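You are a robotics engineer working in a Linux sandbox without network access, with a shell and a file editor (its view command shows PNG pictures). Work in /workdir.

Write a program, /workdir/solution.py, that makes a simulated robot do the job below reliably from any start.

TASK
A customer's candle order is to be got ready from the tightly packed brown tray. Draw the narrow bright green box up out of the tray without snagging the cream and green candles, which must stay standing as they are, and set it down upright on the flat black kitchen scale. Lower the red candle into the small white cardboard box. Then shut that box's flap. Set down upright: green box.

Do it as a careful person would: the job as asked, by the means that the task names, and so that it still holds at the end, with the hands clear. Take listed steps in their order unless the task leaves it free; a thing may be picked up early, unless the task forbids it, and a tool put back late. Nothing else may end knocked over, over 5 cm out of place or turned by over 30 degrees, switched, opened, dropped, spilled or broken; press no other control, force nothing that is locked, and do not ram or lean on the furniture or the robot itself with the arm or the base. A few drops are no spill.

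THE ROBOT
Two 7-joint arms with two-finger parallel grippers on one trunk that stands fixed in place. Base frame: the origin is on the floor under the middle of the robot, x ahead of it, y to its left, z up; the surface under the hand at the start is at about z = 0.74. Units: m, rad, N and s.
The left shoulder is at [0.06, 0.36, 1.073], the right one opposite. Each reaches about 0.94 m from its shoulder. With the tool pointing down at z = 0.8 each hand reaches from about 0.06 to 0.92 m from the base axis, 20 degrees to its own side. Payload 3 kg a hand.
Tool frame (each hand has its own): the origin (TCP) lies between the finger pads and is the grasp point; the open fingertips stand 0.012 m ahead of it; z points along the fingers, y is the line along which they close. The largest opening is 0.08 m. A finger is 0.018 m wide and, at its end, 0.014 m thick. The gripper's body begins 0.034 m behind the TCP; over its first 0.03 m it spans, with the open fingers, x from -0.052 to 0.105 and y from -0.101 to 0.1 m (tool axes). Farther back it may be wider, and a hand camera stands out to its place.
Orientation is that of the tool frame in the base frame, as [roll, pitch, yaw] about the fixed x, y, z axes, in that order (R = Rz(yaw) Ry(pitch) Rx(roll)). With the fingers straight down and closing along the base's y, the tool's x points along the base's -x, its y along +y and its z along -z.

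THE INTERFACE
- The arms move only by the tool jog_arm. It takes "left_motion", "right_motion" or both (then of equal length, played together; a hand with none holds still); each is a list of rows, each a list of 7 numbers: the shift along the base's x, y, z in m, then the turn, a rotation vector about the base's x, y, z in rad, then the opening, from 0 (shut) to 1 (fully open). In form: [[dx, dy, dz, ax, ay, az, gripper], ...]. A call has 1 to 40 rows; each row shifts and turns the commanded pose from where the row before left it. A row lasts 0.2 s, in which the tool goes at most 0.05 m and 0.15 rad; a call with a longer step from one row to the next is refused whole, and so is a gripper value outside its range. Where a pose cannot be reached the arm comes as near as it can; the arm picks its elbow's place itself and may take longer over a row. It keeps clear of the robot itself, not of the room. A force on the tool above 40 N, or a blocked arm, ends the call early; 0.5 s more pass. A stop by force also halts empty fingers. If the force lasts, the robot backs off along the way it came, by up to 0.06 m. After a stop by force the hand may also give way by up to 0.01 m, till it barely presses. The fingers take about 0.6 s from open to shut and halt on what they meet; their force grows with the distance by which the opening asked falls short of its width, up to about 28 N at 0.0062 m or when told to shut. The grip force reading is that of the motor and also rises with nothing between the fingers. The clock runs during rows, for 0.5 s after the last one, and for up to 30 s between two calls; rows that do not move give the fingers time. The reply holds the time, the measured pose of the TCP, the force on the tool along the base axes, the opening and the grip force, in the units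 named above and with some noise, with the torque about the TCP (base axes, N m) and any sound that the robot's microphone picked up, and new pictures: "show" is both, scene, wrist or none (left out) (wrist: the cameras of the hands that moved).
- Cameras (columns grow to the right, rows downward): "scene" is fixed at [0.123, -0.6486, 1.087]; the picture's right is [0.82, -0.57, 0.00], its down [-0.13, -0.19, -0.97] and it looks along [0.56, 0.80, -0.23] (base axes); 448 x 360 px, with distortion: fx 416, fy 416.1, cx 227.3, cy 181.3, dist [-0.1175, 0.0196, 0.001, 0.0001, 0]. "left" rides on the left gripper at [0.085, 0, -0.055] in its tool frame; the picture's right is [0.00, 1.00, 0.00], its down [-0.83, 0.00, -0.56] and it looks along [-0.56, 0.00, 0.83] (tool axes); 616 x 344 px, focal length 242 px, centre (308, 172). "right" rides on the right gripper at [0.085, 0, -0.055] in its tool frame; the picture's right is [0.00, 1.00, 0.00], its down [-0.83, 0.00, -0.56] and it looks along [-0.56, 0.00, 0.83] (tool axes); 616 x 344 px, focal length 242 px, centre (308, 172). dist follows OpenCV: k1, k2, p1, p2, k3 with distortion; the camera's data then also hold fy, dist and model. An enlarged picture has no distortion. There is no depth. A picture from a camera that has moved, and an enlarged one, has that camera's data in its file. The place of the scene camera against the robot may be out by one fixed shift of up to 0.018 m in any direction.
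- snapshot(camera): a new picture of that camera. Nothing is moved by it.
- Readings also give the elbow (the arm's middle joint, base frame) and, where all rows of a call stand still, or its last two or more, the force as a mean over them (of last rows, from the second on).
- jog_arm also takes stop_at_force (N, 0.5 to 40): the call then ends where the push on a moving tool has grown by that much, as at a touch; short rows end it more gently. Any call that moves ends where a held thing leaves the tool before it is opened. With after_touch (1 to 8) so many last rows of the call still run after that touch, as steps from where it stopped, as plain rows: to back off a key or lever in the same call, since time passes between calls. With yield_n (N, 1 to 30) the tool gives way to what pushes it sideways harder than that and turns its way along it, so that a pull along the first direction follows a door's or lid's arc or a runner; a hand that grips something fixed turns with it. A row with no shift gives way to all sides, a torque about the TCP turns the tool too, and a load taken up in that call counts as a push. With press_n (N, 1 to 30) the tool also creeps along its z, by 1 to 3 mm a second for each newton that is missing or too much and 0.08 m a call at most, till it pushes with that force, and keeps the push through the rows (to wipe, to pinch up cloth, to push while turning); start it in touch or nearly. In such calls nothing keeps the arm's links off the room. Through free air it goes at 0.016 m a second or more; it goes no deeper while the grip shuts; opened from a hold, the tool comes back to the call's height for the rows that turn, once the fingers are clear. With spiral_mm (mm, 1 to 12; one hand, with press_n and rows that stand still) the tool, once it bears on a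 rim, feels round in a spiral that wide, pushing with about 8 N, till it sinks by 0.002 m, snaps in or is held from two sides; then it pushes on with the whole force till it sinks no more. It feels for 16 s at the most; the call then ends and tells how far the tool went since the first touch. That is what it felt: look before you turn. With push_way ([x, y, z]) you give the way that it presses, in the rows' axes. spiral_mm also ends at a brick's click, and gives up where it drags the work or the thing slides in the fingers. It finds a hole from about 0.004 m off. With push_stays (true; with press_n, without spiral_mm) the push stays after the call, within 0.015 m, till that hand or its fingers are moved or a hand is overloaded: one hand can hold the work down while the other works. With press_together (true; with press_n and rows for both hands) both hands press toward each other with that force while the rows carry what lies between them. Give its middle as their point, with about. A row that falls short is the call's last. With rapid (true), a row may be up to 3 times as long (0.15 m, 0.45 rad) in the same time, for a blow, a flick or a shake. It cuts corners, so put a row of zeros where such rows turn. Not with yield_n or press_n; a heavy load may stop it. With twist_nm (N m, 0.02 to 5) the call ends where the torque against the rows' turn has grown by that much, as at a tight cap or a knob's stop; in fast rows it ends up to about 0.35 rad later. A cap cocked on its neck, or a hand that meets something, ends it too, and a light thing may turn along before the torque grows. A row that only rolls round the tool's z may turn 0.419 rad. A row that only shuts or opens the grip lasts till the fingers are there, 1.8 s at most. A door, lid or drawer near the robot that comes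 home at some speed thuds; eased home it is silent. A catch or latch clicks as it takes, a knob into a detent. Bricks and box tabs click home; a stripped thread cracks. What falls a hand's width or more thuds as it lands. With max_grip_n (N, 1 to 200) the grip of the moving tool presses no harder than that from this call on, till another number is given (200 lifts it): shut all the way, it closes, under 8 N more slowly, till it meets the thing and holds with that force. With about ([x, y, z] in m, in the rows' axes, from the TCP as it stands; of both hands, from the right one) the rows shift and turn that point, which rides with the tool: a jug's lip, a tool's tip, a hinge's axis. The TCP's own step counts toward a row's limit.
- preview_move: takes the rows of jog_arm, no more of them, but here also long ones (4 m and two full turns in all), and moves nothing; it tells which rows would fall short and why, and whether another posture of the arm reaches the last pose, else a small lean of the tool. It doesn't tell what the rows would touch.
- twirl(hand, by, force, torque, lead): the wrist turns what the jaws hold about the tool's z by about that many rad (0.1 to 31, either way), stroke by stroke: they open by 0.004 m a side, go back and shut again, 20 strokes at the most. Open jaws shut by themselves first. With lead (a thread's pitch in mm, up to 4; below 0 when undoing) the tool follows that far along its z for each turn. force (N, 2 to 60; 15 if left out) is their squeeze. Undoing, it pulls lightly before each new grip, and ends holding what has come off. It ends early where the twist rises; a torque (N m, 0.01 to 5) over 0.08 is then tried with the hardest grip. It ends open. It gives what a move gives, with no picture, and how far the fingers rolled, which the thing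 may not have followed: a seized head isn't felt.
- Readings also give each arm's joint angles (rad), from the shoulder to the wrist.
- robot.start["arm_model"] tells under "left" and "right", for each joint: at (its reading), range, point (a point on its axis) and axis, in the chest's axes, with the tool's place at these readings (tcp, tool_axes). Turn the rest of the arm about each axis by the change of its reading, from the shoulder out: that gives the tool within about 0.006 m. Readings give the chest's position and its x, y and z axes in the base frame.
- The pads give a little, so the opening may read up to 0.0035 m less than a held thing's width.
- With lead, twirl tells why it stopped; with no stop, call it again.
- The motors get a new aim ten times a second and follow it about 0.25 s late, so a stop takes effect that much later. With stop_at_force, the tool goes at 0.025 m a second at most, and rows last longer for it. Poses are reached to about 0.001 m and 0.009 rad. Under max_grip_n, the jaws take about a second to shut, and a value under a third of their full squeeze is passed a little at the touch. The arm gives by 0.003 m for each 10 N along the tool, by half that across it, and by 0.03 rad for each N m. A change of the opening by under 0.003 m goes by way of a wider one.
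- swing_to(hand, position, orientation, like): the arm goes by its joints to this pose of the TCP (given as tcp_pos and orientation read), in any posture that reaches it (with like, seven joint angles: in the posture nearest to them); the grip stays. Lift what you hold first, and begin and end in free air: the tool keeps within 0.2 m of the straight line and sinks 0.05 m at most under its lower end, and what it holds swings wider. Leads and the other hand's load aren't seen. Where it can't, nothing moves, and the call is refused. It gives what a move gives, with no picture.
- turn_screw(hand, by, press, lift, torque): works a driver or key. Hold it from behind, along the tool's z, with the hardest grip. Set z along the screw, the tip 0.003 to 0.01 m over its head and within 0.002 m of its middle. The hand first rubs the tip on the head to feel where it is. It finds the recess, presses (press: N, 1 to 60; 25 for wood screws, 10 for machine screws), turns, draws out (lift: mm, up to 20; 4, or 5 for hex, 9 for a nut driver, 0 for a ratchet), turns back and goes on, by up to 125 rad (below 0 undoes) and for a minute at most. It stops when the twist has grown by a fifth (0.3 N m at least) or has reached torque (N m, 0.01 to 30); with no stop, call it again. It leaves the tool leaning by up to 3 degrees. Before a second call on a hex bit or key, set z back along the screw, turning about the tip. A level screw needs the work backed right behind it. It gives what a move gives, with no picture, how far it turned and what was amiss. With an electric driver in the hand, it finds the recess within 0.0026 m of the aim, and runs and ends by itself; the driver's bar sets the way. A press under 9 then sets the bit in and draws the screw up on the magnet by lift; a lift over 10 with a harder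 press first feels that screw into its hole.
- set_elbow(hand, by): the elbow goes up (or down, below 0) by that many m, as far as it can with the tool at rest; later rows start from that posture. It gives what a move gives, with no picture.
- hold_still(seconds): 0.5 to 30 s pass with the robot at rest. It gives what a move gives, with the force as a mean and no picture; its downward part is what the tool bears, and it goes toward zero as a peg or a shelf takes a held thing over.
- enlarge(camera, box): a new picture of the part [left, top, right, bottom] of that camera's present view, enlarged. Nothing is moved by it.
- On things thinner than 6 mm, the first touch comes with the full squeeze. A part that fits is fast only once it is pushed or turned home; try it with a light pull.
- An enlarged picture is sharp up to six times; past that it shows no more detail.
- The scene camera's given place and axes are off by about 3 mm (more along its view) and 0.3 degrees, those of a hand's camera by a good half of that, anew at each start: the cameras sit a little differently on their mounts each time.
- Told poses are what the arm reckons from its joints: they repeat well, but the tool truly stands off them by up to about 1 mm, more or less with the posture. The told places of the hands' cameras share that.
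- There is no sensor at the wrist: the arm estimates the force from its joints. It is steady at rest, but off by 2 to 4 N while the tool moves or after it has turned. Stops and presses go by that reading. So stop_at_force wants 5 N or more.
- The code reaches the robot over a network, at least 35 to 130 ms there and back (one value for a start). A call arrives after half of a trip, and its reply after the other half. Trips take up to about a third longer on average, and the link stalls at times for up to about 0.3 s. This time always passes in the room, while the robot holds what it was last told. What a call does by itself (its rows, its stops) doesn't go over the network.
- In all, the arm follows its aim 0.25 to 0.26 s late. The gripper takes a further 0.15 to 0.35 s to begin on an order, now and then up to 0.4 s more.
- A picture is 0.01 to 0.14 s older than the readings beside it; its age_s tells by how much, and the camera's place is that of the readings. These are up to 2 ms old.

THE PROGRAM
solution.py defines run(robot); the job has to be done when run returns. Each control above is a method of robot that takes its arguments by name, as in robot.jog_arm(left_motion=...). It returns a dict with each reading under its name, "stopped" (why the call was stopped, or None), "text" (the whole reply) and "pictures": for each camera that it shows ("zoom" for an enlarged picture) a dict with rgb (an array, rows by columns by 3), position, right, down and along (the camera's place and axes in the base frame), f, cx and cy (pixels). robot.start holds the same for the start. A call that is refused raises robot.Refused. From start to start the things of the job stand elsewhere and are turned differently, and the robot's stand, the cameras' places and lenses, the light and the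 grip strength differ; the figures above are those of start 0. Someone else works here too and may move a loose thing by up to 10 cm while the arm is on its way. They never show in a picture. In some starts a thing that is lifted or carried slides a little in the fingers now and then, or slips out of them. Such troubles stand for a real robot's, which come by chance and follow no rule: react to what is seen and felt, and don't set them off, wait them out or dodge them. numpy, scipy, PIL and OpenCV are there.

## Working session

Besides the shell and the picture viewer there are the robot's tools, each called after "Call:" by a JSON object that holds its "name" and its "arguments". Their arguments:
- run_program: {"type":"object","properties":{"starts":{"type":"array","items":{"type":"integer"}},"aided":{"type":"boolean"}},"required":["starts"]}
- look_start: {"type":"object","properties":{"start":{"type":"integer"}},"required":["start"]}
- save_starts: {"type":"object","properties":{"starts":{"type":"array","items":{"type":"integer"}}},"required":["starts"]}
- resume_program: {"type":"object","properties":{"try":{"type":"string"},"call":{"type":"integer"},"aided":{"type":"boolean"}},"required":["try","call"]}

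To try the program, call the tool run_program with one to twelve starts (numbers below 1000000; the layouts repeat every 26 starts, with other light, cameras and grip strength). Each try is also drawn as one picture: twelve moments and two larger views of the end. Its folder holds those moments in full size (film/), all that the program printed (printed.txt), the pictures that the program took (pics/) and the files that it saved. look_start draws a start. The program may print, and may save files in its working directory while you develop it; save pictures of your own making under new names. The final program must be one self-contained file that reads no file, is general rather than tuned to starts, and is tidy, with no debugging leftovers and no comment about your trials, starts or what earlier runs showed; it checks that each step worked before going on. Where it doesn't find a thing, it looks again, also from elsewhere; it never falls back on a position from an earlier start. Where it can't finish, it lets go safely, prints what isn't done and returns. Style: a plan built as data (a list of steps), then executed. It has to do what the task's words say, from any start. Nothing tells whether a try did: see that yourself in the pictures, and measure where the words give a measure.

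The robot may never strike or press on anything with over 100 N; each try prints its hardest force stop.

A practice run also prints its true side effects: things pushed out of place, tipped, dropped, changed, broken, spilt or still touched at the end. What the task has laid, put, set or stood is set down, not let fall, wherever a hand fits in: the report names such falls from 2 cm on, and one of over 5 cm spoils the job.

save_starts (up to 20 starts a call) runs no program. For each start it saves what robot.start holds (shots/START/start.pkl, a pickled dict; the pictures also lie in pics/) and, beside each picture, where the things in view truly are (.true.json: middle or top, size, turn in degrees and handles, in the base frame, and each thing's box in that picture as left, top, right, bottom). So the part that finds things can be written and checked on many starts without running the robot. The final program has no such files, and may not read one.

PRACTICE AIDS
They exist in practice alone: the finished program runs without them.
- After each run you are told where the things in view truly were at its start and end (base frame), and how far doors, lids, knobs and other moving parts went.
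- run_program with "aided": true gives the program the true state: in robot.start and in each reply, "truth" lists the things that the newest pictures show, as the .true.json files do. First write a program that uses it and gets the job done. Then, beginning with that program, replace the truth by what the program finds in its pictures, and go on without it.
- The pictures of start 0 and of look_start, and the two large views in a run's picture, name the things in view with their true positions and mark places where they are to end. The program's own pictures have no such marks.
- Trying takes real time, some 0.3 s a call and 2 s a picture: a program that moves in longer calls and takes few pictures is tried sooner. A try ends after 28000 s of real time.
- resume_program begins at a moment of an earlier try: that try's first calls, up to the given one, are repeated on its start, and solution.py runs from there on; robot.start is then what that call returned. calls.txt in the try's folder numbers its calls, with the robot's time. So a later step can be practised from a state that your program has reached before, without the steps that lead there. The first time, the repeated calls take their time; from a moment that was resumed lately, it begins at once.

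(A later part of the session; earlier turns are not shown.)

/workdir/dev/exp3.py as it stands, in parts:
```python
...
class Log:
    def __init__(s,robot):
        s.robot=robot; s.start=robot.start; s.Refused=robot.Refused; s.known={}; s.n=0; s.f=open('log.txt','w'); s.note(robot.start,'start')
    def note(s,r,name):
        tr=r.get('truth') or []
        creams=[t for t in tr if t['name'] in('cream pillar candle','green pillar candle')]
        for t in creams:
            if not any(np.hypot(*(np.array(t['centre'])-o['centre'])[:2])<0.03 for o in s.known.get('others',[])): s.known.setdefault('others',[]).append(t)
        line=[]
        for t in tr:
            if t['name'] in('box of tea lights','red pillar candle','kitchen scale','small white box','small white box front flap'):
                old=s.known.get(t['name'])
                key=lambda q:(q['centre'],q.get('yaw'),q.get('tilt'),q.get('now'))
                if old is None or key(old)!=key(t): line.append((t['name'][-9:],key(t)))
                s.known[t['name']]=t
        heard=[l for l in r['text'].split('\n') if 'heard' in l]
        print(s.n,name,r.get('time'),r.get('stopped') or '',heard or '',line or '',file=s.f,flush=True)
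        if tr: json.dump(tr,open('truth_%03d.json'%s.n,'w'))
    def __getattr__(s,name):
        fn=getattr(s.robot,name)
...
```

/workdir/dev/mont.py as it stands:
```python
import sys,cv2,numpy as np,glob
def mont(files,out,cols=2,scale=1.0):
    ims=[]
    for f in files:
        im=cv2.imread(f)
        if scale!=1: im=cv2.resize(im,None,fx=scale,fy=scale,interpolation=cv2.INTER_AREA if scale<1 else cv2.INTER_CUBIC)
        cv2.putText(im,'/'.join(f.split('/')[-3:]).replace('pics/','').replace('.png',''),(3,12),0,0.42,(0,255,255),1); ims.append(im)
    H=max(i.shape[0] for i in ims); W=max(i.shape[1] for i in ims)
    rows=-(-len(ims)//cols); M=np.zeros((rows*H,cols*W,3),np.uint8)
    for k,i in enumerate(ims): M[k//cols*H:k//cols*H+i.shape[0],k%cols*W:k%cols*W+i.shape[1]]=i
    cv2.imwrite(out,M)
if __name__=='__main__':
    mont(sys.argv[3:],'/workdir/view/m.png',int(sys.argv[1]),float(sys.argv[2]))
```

Call:
{"name": "run_program", "arguments": {"starts": [5,11], "aided": true}}

```text
start 5: the program ran to its end; ended at 91 s after 51 calls; force stops 0; side effects: none; picture: runs/005_start5/film.png
truly, at the start (base frame, m): box of tea lights middle [0.71, -0.04, 0.826], turned -90.0 degrees; kitchen scale middle [0.48, -0.15, 0.749], turned 0.0 degrees; red pillar candle middle [0.71, 0.085, 0.779], turned -90.0 degrees; small white box inside top [0.445, 0.165, 0.743], turned -82.0 degrees; small white box front flap middle [0.4, 0.159, 0.864], turned to 92.0 degrees (shut 0.0, open 150.0); cream pillar candle middle [0.632, 0.058, 0.789], turned -77.0 degrees; cream pillar candle middle [0.798, 0.05, 0.789], turned 130.0 degrees; sewing machine winder spindle middle [0.64, 0.404, 1.046], turned to -0.0 degrees (shut 0.0, open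 360.0); sewing machine bobbin winder middle [0.64, 0.412, 1.043], slid to 0.0 (shut 0.0, open 0.012); sewing machine stitch dial middle [0.587, 0.423, 0.98], turned to 0.0 degrees (shut 0.0, open 144.0); sewing machine hand wheel middle [0.665, 0.341, 0.98], turned to -0.0 degrees (shut 0.0, open 360.0); sewing machine reverse button middle [0.597, 0.381, 0.875], slid to -0.0 (shut 0.0, open 0.003); sewing machine start and stop button middle [0.594, 0.426, 0.875], slid to -0.0 (shut 0.0, open 0.003); green pillar candle middle [0.642, -0.124, 0.799], turned -90.0 degrees; cream pillar candle middle [0.642, -0.057, 0.789], turned -90.0 degrees; small brown carton left flap middle [0.677, 0.325, 0.885], turned to 100.1 degrees (shut 0.0, open 150.0)
truly, at the end (base frame, m): box of tea lights middle [0.48, -0.15, 0.84], turned -90.0 degrees; kitchen scale middle [0.48, -0.15, 0.749], turned 0.0 degrees; red pillar candle middle [0.447, 0.165, 0.778], turned 111.0 degrees; small white box front flap middle [0.437, 0.164, 0.832], turned to -0.0 degrees (shut 0.0, open 150.0); cream pillar candle middle [0.632, 0.057, 0.789], turned -77.0 degrees; cream pillar candle middle [0.798, 0.049, 0.789], turned 130.0 degrees; small white box middle [0.445, 0.165, 0.782], turned -82.0 degrees; sewing machine hand wheel middle [0.665, 0.341, 0.98], turned to -0.0 degrees (shut 0.0, open 360.0); flat packet middle [0.462, 0.035, 0.749], turned -81.0 degrees; sewing machine winder spindle middle [0.64, 0.404, 1.046], turned to -0.0 degrees (shut 0.0, open 360.0); small brown carton left flap middle [0.677, 0.325, 0.885], turned to 100.1 degrees (shut 0.0, open 150.0); sewing machine bobbin winder middle [0.64, 0.412, 1.043], slid to 0.0 (shut 0.0, open 0.012); sewing machine power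 switch middle [0.622, 0.345, 0.825], slid to 0.0 (shut 0.0, open 0.014); small brown carton middle [0.681, 0.261, 0.79], turned -86.0 degrees; cream pillar candle middle [0.642, -0.058, 0.789], turned -90.0 degrees; sewing machine plug middle [0.483, 0.453, 0.761], turned 20.0 degrees
truly, parts that move: small white box front flap turns from 0 (shut) to 150 (open) degrees: 92 at the start, -0 to 92 on the way, -0 at the end; sewing machine winder spindle turns from 0 (shut) to 360 (open) degrees: -0 at the start, -0 to -0 on the way, -0 at the end; sewing machine bobbin winder slides from 0 (shut) to 12 (open) mm: 0 at the start, 0 to 0 on the way, 0 at the end; sewing machine stitch dial turns from 0 (shut) to 144 (open) degrees: 0 at the start, 0 to 0 on the way, 0 at the end; sewing machine hand wheel turns from 0 (shut) to 360 (open) degrees: -0 at the start, -0 to -0 on the way, -0 at the end; sewing machine reverse button slides from 0 (shut) to 3 (open) mm: -0 at the start, -0 to -0 on the way, -0 at the end; sewing machine start and stop button slides from 0 (shut) to 3 (open) mm: -0 at the start, -0 to -0 on the way, -0 at the end; small brown carton left flap turns from 0 (shut) to 150 (open) degrees: 100.1 at the start, 100.1 to 100.1 on the way, 100.1 at the end

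start 11: the program ran to its end; ended at 89 s after 51 calls; force stops 0; side effects: none; picture: runs/005_start11/film.png
truly, at the start (base frame, m): box of tea lights middle [0.81, -0.04, 0.826], turned -90.0 degrees; kitchen scale middle [0.58, -0.15, 0.749], turned 0.0 degrees; red pillar candle middle [0.81, 0.085, 0.779], turned -90.0 degrees; small white box inside top [0.545, 0.165, 0.743], turned -82.0 degrees; small white box front flap middle [0.5, 0.159, 0.864], turned to 92.0 degrees (shut 0.0, open 150.0); cream pillar candle middle [0.716, 0.032, 0.789], turned -152.0 degrees; cream pillar candle middle [0.9, 0.04, 0.789], turned -134.0 degrees; computer tower power button middle [0.567, -0.666, 0.92], slid to -0.0 (shut 0.0, open 0.003); sewing machine winder spindle middle [0.74, 0.404, 1.046], turned to -0.0 degrees (shut 0.0, open 360.0); sewing machine bobbin winder middle [0.74, 0.412, 1.043], slid to 0.0 (shut 0.0, open 0.012); sewing machine hand wheel middle [0.765, 0.341, 0.98], turned to -0.0 degrees (shut 0.0, open 360.0); sewing machine reverse button middle [0.697, 0.381, 0.875], slid to -0.0 (shut 0.0, open 0.003); sewing machine start and stop button middle [0.694, 0.426, 0.875], slid to -0.0 (shut 0.0, open 0.003); small brown carton left flap middle [0.777, 0.325, 0.885], turned to 100.1 degrees (shut 0.0, open 150.0); sewing machine power switch middle [0.722, 0.345, 0.825], slid to 0.0 (shut 0.0, open 0.014); small white box middle [0.545, 0.165, 0.782], turned -82.0 degrees
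truly, at the end (base frame, m): box of tea lights middle [0.582, -0.151, 0.84], turned -90.0 degrees; kitchen scale middle [0.58, -0.15, 0.749], turned 0.0 degrees; red pillar candle middle [0.548, 0.164, 0.778], turned 104.0 degrees; small white box front flap middle [0.537, 0.164, 0.832], turned to -0.0 degrees (shut 0.0, open 150.0); cream pillar candle middle [0.716, 0.031, 0.789], turned -152.0 degrees; cream pillar candle middle [0.9, 0.039, 0.789], turned -134.0 degrees; small white box middle [0.545, 0.165, 0.782], turned -82.0 degrees; sewing machine hand wheel middle [0.765, 0.341, 0.98], turned to -0.0 degrees (shut 0.0, open 360.0); flat packet middle [0.562, 0.035, 0.749], turned -81.0 degrees; sewing machine winder spindle middle [0.74, 0.404, 1.046], turned to -0.0 degrees (shut 0.0, open 360.0); small brown carton left flap middle [0.777, 0.325, 0.885], turned to 100.1 degrees (shut 0.0, open 150.0); sewing machine bobbin winder middle [0.74, 0.412, 1.043], slid to 0.0 (shut 0.0, open 0.012); sewing machine power switch middle [0.722, 0.345, 0.825], slid to 0.0 (shut 0.0, open 0.014); small brown carton middle [0.782, 0.261, 0.79], turned -86.0 degrees; cream pillar candle middle [0.742, -0.058, 0.789], turned -90.0 degrees; sewing machine plug middle [0.583, 0.453, 0.761], turned 20.0 degrees
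truly, parts that move: small white box front flap turns from 0 (shut) to 150 (open) degrees: 92 at the start, -0 to 92 on the way, -0 at the end; computer tower power button slides from 0 (shut) to 3 (open) mm: -0 at the start, -0 to -0 on the way, -0 at the end; sewing machine winder spindle turns from 0 (shut) to 360 (open) degrees: -0 at the start, -0 to -0 on the way, -0 at the end; sewing machine bobbin winder slides from 0 (shut) to 12 (open) mm: 0 at the start, 0 to 0 on the way, 0 at the end; sewing machine hand wheel turns from 0 (shut) to 360 (open) degrees: -0 at the start, -0 to -0 on the way, -0 at the end; sewing machine reverse button slides from 0 (shut) to 3 (open) mm: -0 at the start, -0 to -0 on the way, -0 at the end; sewing machine start and stop button slides from 0 (shut) to 3 (open) mm: -0 at the start, -0 to -0 on the way, -0 at the end; small brown carton left flap turns from 0 (shut) to 150 (open) degrees: 100.1 at the start, 100.1 to 100.1 on the way, 100.1 at the end
```

```bash
cd /workdir; ls runs/005_start11 | head -8; grep -v '^[0-9]* [a-z_]* [0-9.]*   $' runs/005_start11/log.txt | cut -c1-230 | sed 's/; the commanded pose.*\]$//' 
```

```text
calls.txt
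film
film.png
log.txt
pics
printed.txt
solution.py
truth_000.json
0 start 0.0   [('ea lights', ([0.81, -0.04, 0.826], -90.0, 0, None)), ('hen scale', ([0.58, -0.15, 0.749], 0.0, 0, None)), ('ar candle', ([0.81, 0.085, 0.779], -90.0, 0, None)), ('ront flap', ([0.5, 0.159, 0.864], None, None, 92.0
go left [0.47   0.2799 1.17  ] err [ 0.0002  0.0001 -0.0003] ang None F [1.8, -1.2, -1.1] open 0.08 t 1.0 None []
go right [ 0.4051 -0.5988  1.17  ] err [-0.0003  0.0004  0.0005] ang None F [-1.1, -0.5, 0.3] open 0.08 t 2.3 None []
go left [0.46 0.2  1.15] err [-0.0012 -0.0006  0.0003] ang 0.0044 F [2.2, -1.5, -0.5] open 0.08 t 3.5 None []
go right [ 0.5  -0.17  1.15] err [0.0002 0.0006 0.0004] ang 0.0054 F [-0.9, -1.2, -0.1] open 0.08 t 6.2 None []
green lean 0.5235987755982988 0.013444863728670918
go right [ 0.81   -0.06    1.0256] err [-0.0004  0.      0.0009] ang 0.0103 F [-3.1, -2.8, 1.7] open 0.08 t 9.6 None []
go right [ 0.81   -0.04    0.9406] err [-0.0001 -0.0009 -0.0001] ang 0.0037 F [-2.6, -4.0, 1.7] open 0.08 t 10.8 None []
go right [ 0.81   -0.04    0.8956] err [ 0.      0.0007 -0.0017] ang 0.0084 F [1.2, 2.8, 0.3] open 0.08 t 13.2 None []
grip right 0 0.06 35.1 [1.2, 2.0, 0.4] None
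9 jog_arm 16.7   [('ea lights', ([0.811, -0.041, 0.848], -90.0, 0, None))]
go right [ 0.81   -0.04    0.9156] err [ 0.0005 -0.0001  0.0001] ang 0.0025 F [0.1, 5.4, -6.8] open 0.06 t 16.7 None []
10 jog_arm 19.4   [('ea lights', ([0.812, -0.041, 0.958], -90.0, 0, None))]
go right [ 0.81   -0.04    1.0256] err [0.0009 0.0003 0.0002] ang 0.0025 F [-0.9, 2.1, -6.7] open 0.06 t 19.4 None []
weight [-0.8, 2.5, -6.7] [-0.22, -0.06, 0.05] 0.06
12 snapshot None   
13 jog_arm 23.6   [('ea lights', ([0.579, -0.151, 0.958], -90.0, 0, None))]
go right [ 0.58   -0.15    1.0256] err [-0.0013  0.      0.0006] ang 0.005 F [-0.5, 3.0, -5.0] open 0.0599 t 23.6 None []
14 snapshot None   
15 jog_arm 25.2   [('ea lights', ([0.583, -0.151, 0.867], -90.0, 1, None))]
go right [ 0.58   -0.15    0.9346] err [0.0015 0.0004 0.0001] ang 0.0073 F [-2.0, 2.5, -5.6] open 0.0599 t 25.2 None []
16 snapshot None   
17 jog_arm 28.1 stopped in row 11 (right hand): the force on the tool changed by as much as was asked; the commanded pose now lies on the row's line, as far along as the tool got  [('ea lights', ([0.581, -0.151, 0.841], -90.0, 0, 
go right [ 0.58   -0.15    0.9046] err [0.0004 0.0007 0.0041] ang 0.0041 F [1.1, -0.5, -6.3] open 0.0599 t 28.1 stopped in row 11 (right hand): the force on the tool changed by as much as was asked; the commanded pose now lies on 
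18 jog_arm 30.1   [('ea lights', ([0.582, -0.151, 0.84], -90.0, 0, None))]
grip right 1 0.0799 0.0 [1.6, 0.1, 0.3] None
go right [ 0.58   -0.17    1.0496] err [ 0.0007 -0.0006 -0.0001] ang 0.0064 F [0.5, 0.9, -1.7] open 0.0799 t 31.9 None []
go right [ 0.42 -0.3   1.12] err [-0.0012  0.0015 -0.0008] ang 0.0062 F [2.6, 1.8, 0.0] open 0.0799 t 35.2 None []
go left [0.75  0.085 1.   ] err [-0.001  -0.0003  0.0006] ang 0.0034 F [-0.6, -1.0, 0.4] open 0.08 t 38.0 None []
red psi 174.0 0.020157569273001545 0.051120511879840014
go left [0.81  0.085 0.922] err [0.0005 0.0002 0.0005] ang 0.0041 F [-1.4, 0.6, -1.5] open 0.08 t 39.3 None []
go left [0.81  0.085 0.852] err [-0.0008  0.     -0.0009] ang 0.0072 F [-1.9, 0.1, -1.4] open 0.08 t 40.7 None []
go left [0.81  0.085 0.802] err [ 0.0004 -0.0004  0.0016] ang 0.004 F [0.4, 0.0, 3.3] open 0.08 t 43.2 None []
25 jog_arm 45.2   [('ar candle', ([0.81, 0.084, 0.779], -90.0, 0, None))]
grip left 0 0.0592 34.9 [0.1, -0.8, 3.3] None
26 jog_arm 46.6   [('ar candle', ([0.809, 0.085, 0.795], -90.0, 1, None))]
go left [0.81  0.085 0.822] err [ 0.      0.0006 -0.0019] ang 0.0056 F [1.5, 0.9, -1.4] open 0.0592 t 46.6 None []
27 jog_arm 48.8   [('ar candle', ([0.809, 0.084, 0.908], -90.0, 0, None))]
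go left [0.81  0.085 0.932] err [-0.0004 -0.0004  0.001 ] ang 0.0039 F [0.4, -0.6, -1.8] open 0.0592 t 48.8 None []
weight [0.4, -0.7, -1.6] [0.15, 0.13, -0.02] 0.0592
29 snapshot None   
30 jog_arm 52.9   [('ar candle', ([0.703, 0.13, 0.907], -173.0, 0, None))]
go left [0.7033 0.1286 0.932 ] err [-0.0003  0.0007 -0.0003] ang 0.0072 F [-2.8, 2.5, -1.8] open 0.0592 t 52.9 None []
31 jog_arm 55.9   [('ar candle', ([0.597, 0.173, 0.907], 104.0, 0, None))]
go left [0.5966 0.1722 0.932 ] err [-0.0002  0.0007 -0.0006] ang 0.0038 F [-2.2, 2.5, -1.9] open 0.0592 t 55.9 None []
32 snapshot None   
33 jog_arm 57.1   [('ar candle', ([0.548, 0.164, 0.877], 104.0, 0, None))]
go left [0.5471 0.1652 0.901 ] err [-0.0003 -0.0008  0.0006] ang 0.0039 F [-2.1, 3.2, -0.3] open 0.0592 t 57.1 None []
34 snapshot None   
35 jog_arm 63.1 stopped in row 27 (left hand): the force on the tool changed by as much as was asked; the commanded pose now lies on the row's line, as far along as the tool got  [('ar candle', ([0.548, 0.164, 0.778], 104.0, 0, No
go left [0.5471 0.1652 0.797 ] err [-0.0007 -0.0007  0.0061] ang 0.0054 F [-0.5, -0.8, -4.2] open 0.0592 t 63.1 stopped in row 27 (left hand): the force on the tool changed by as much as was asked; the commanded pose now lies on t
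grip left 0.9 0.0721 0.0 [0.1, 0.2, -0.8] None
go left [0.5471 0.1652 0.921 ] err [ 0.0002 -0.0003 -0.0001] ang 0.0033 F [-1.1, -0.2, -1.5] open 0.0721 t 67.3 None []
go left [0.5471 0.1652 1.001 ] err [0.0011 0.0002 0.0013] ang 0.0083 F [0.1, -2.8, -0.7] open 0.0401 t 70.5 None []
go left [0.5273 0.1624 1.001 ] err [-0.0005  0.0004 -0.0006] ang 0.0075 F [4.1, -5.3, -1.5] open 0.0401 t 73.6 None []
go left [0.4634 0.1534 0.95  ] err [ 0.0007 -0.0009 -0.0001] ang 0.0065 F [4.8, -4.1, -0.5] open 0.0401 t 75.0 None []
go left [0.4634 0.1534 0.897 ] err [-0.0013 -0.0001  0.0004] ang 0.0064 F [4.6, -4.5, 0.1] open 0.0401 t 76.2 None []
42 jog_arm 77.6   [('ront flap', ([0.502, 0.159, 0.864], None, None, 89.1))]
go left [0.4911 0.1573 0.897 ] err [ 0.0003  0.0003 -0.0006] ang 0.006 F [4.1, -3.9, -1.5] open 0.0401 t 77.6 None []
43 jog_arm 78.9   [('ront flap', ([0.513, 0.16, 0.863], None, None, 69.9))]
go left [0.5103 0.16   0.8956] err [ 0.     -0.0002  0.0006] ang 0.0067 F [4.6, -4.9, -1.8] open 0.0401 t 78.9 None []
44 jog_arm 80.3   [('ront flap', ([0.524, 0.162, 0.857], None, None, 49.5))]
go left [0.5275 0.1625 0.8868] err [0.0002 0.0003 0.0006] ang 0.005 F [4.6, -3.7, -0.2] open 0.0401 t 80.3 None []
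45 jog_arm 81.6   [('ront flap', ([0.532, 0.163, 0.848], None, None, 28.7))]
go left [0.5406 0.1643 0.8726] err [-0.     -0.     -0.0008] ang 0.0081 F [4.6, -4.9, -1.4] open 0.0401 t 81.6 None []
46 jog_arm 82.8   [('ront flap', ([0.535, 0.163, 0.84], None, None, 14.9))]
go left [0.5469 0.1652 0.8594] err [ 0.     -0.0001  0.0003] ang 0.0047 F [2.7, -3.1, -2.7] open 0.0401 t 82.8 None []
47 jog_arm 83.9   [('ront flap', ([0.536, 0.164, 0.834], None, None, 4.4))]
go left [0.5491 0.1655 0.8499] err [ 0.0002  0.0002 -0.0001] ang 0.008 F [4.4, -4.8, -1.6] open 0.0401 t 83.9 None []
48 jog_arm 86.2 stopped in row 9 (left hand): the force on the tool changed by as much as was asked; the commanded pose now lies on the row's line, as far along as the tool got  [('ront flap', ([0.537, 0.164, 0.832], None, None, -
go left [0.5493 0.1657 0.8378] err [-0.0002  0.0002  0.0073] ang 0.0037 F [0.9, -0.2, 1.6] open 0.0401 t 86.2 stopped in row 9 (left hand): the force on the tool changed by as much as was asked; the commanded pose now lies on the 
go left [0.5493 0.1657 0.8898] err [-0.0002  0.0002 -0.0009] ang 0.009 F [1.4, 0.2, 0.0] open 0.0401 t 87.8 None []
go left [0.5493 0.1657 1.0198] err [-0.0006 -0.0003  0.0003] ang 0.0103 F [-1.1, 0.6, 0.7] open 0.08 t 89.1 None []
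51 snapshot None   
```

View /workdir/runs/005_start11/film.png

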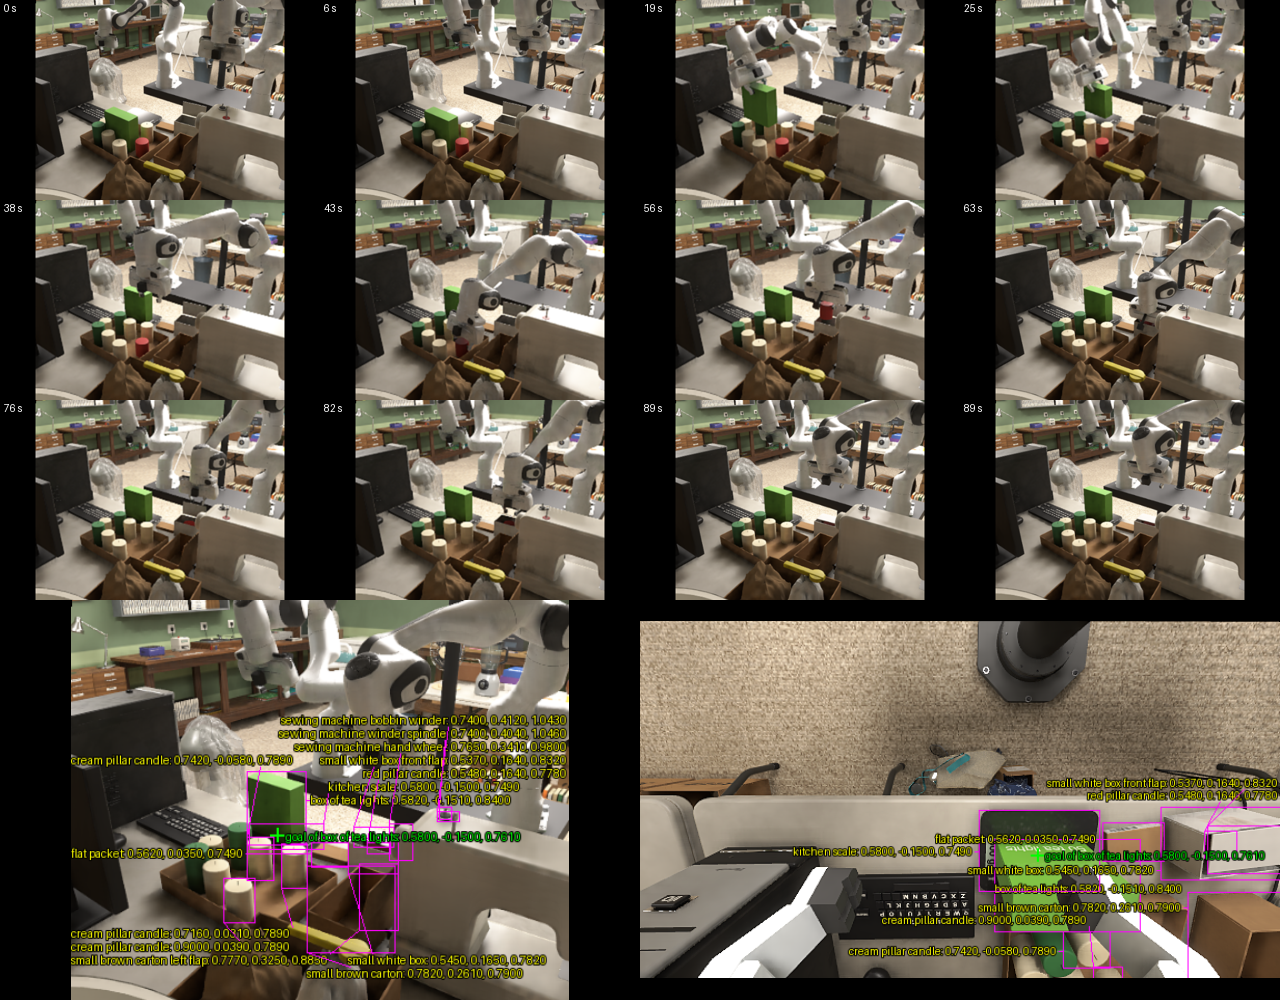

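```bash
cd /workdir/runs/005_start5/pics; ls *.png | tr '\n' ' '; python3 /workdir/dev/mont.py 4 0.75 003_left.png 004_right.png 005_right.png 006_right.png 008_right.png 010_right.png 012_left.png 013_right.png 014_left.png 019_right.png 020_right.png 021_left.png 022_left.png 023_left.png 025_left.png 027_left.png 031_left.png 032_right.png 033_left.png 035_left.png 037_left.png 039_left.png 040_left.png 050_left.png
```

```text
000_left.png 000_right.png 000_scene.png 003_left.png 004_right.png 004_scene.png 005_right.png 006_right.png 009_right.png 010_right.png 011_right.png 014_left.png 015_right.png 016_left.png 017_right.png 019_left.png 020_right.png 023_right.png 024_right.png 026_left.png 027_left.png 028_left.png 030_left.png 031_left.png 032_left.png 034_left.png 036_right.png 039_left.png 040_right.png 041_left.png 042_right.png 043_left.png 043_scene.png 044_left.png 045_left.png 048_left.png 049_left.png 050_left.png 062_left.png 062_scene.png 063_right.png [ WARN:0@0.059] global loadsave.cpp:275 findDecoder imread_('008_right.png'): can't open/read file: check file path/integrity
Traceback (most recent call last):
  File "/workdir/dev/mont.py", line 13, in <module>
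    mont(sys.argv[3:],'/workdir/view/m.png',int(sys.argv[1]),float(sys.argv[2]))
    ~~~~^^^^^^^^^^^^^^^^^^^^^^^^^^^^^^^^^^^^^^^^^^^^^^^^^^^^^^^^^^^^^^^^^^^^^^^^
  File "/workdir/dev/mont.py", line 6, in mont
    if scale!=1: im=cv2.resize(im,None,fx=scale,fy=scale,interpolation=cv2.INTER_AREA if scale<1 else cv2.INTER_CUBIC)
                    ~~~~~~~~~~^^^^^^^^^^^^^^^^^^^^^^^^^^^^^^^^^^^^^^^^^^^^^^^^^^^^^^^^^^^^^^^^^^^^^^^^^^^^^^^^^^^^^^^^
cv2.error: OpenCV(4.12.0) /io/opencv/modules/imgproc/src/resize.cpp:4208: error: (-215:Assertion failed) !ssize.empty() in function 'resize'
```

View /workdir/view/m.png

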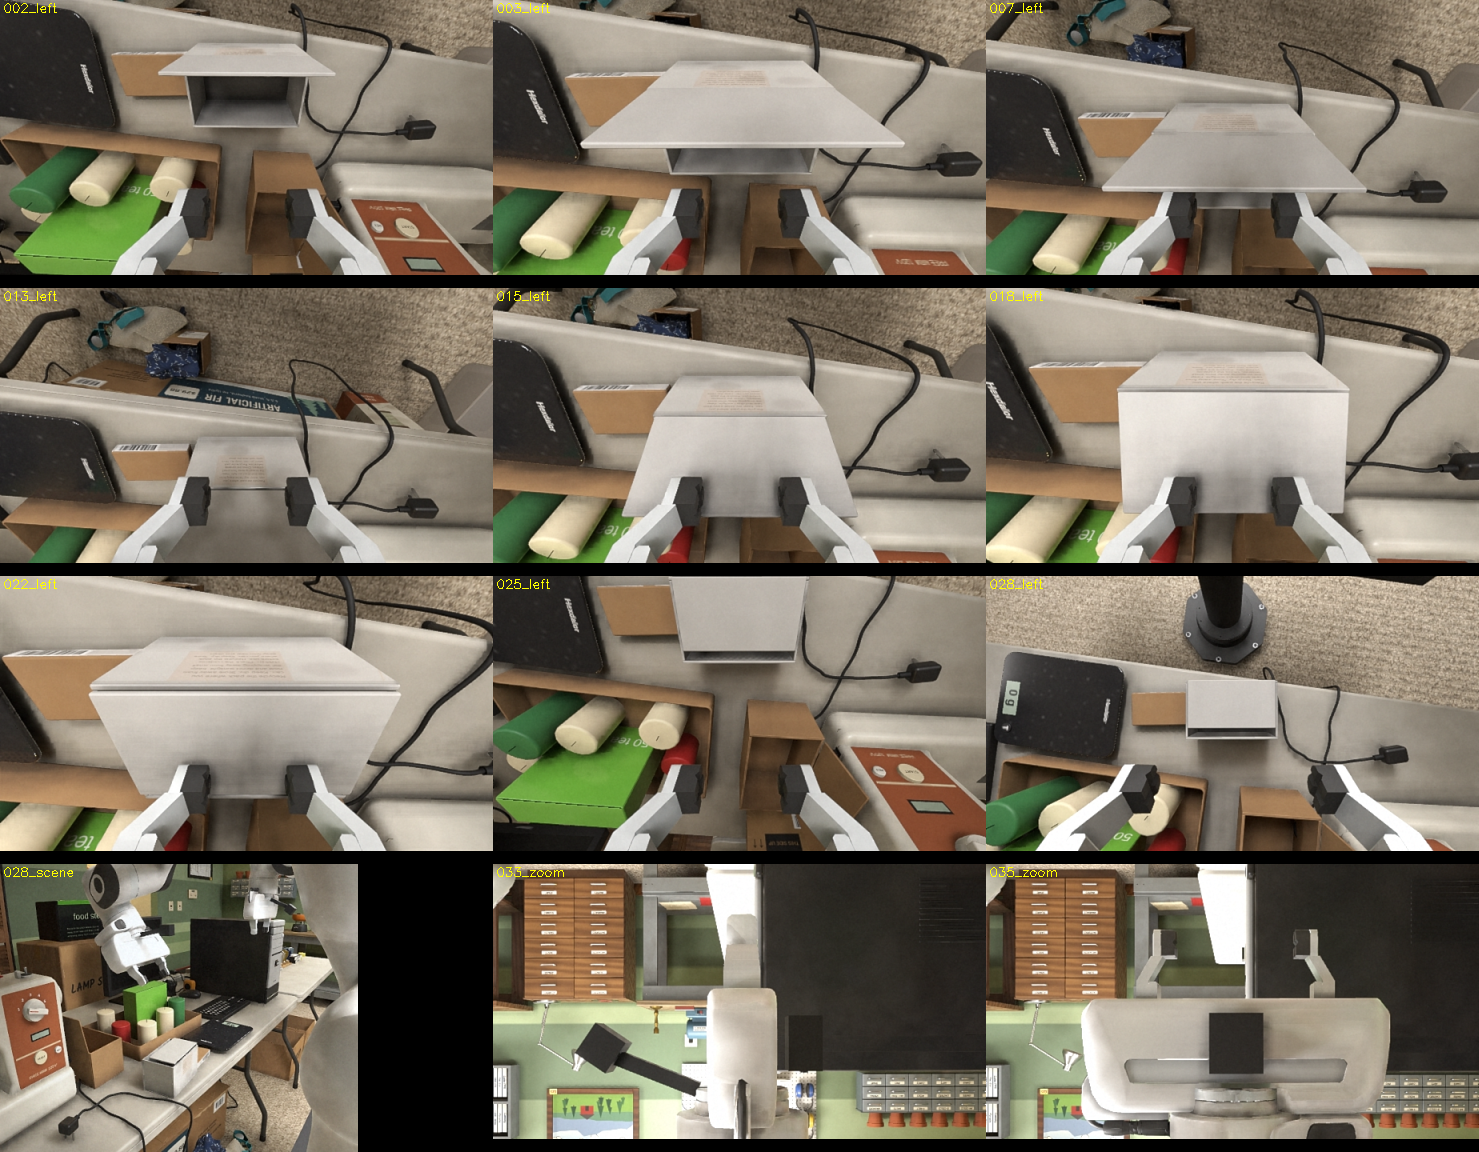

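```bash
cd /workdir; sed -i 's/^    ims=\[\]$/    import os\n    if os.path.exists(out): os.remove(out)\n    ims=[]/' dev/mont.py; cd runs/005_start5/pics; python3 /workdir/dev/mont.py 4 0.75 003_left.png 004_right.png 005_right.png 006_right.png 011_right.png 014_left.png 015_right.png 016_left.png 023_right.png 024_right.png 026_left.png 027_left.png 028_left.png 031_left.png 039_left.png 040_right.png 041_left.png 043_left.png 045_left.png 048_left.png 049_left.png 050_left.png 062_left.png 063_right.png
```

```text
(no output)
```

View /workdir/view/m.png

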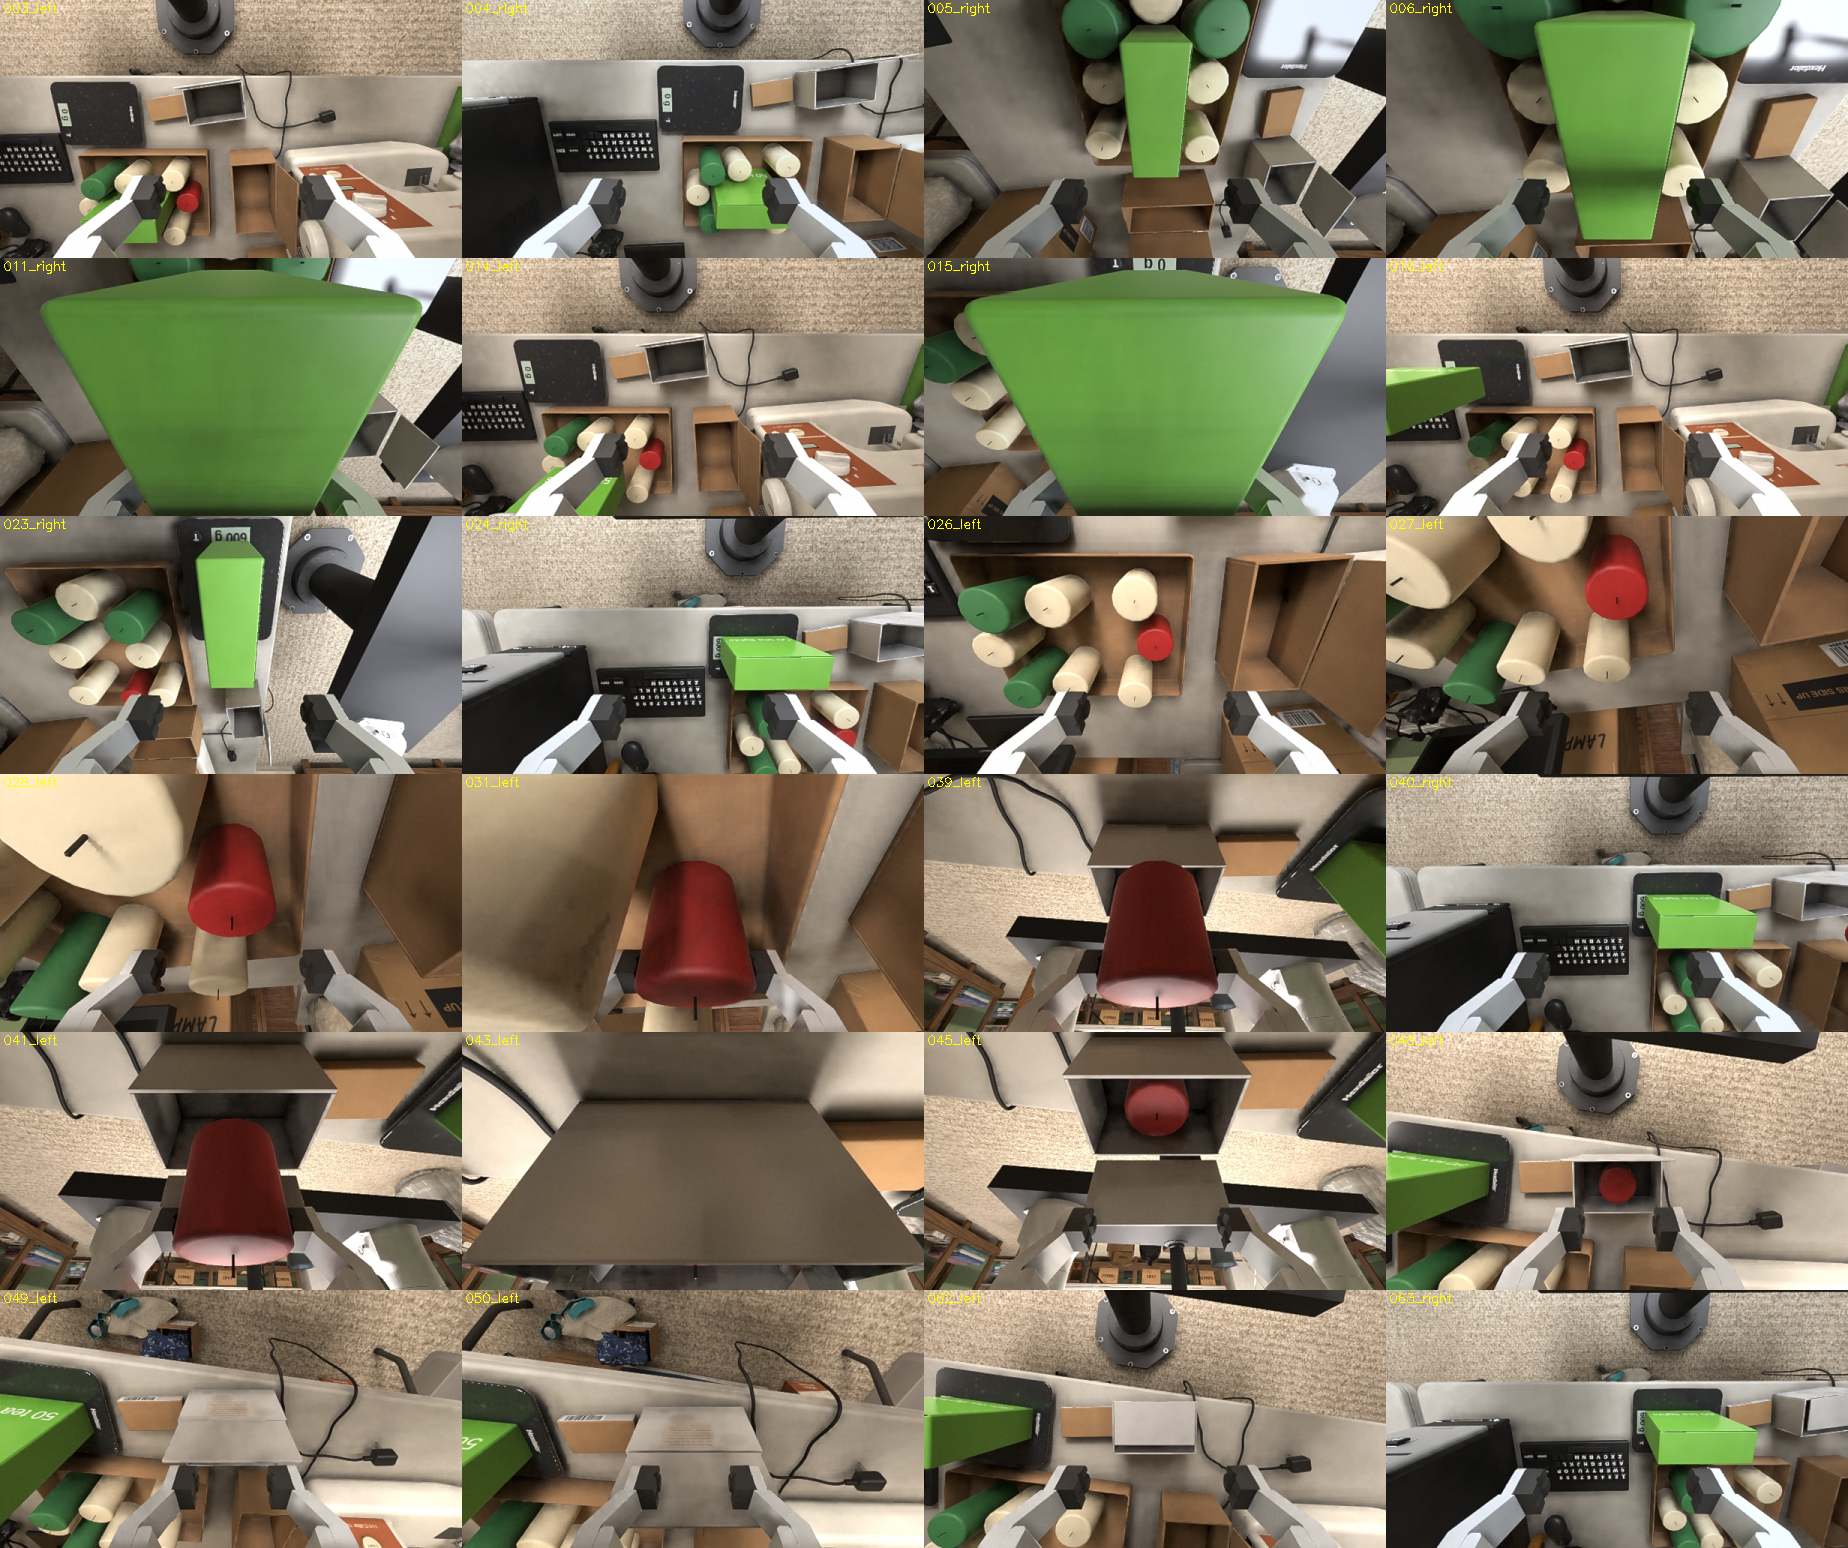

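```bash
cd /workdir; ls runs/005_start5/pics | sed -n 1,14p | tr '\n' ' '; ls runs/005_start5 | tr '\n' ' ' | cut -c1-300; python3 - <<'E'
import re
s=open('/workdir/dev/exp3.py').read()
s=s.replace("""        if tr: json.dump(tr,open('truth_%03d.json'%s.n,'w'))
""","""        s.rec.append({k:(v if k!='pictures' else {c:{kk:vv for kk,vv in p.items() if kk!='rgb'} for c,p in v.items()}) for k,v in r.items() if k!='text'})
        pickle.dump(s.rec,open('rec.pkl','wb'))
""").replace("s.known={};","s.known={}; s.rec=[];")
open('/workdir/dev/exp3.py','w').write(s)
E
(echo "import json"; cat dev/lib0.py dev/exp3.py) > solution.py
```

```text
000_left.json 000_left.png 000_right.json 000_right.png 000_scene.json 000_scene.png 003_left.json 003_left.png 004_right.json 004_right.png 004_scene.json 004_scene.png 005_right.json 005_right.png calls.txt film film.png log.txt pics printed.txt solution.py truth_000.json truth_001.json truth_002.json truth_003.json truth_004.json truth_005.json truth_006.json truth_007.json truth_008.json truth_009.json truth_010.json truth_011.json truth_012.json truth_013.json truth_014.json truth_015.json
```

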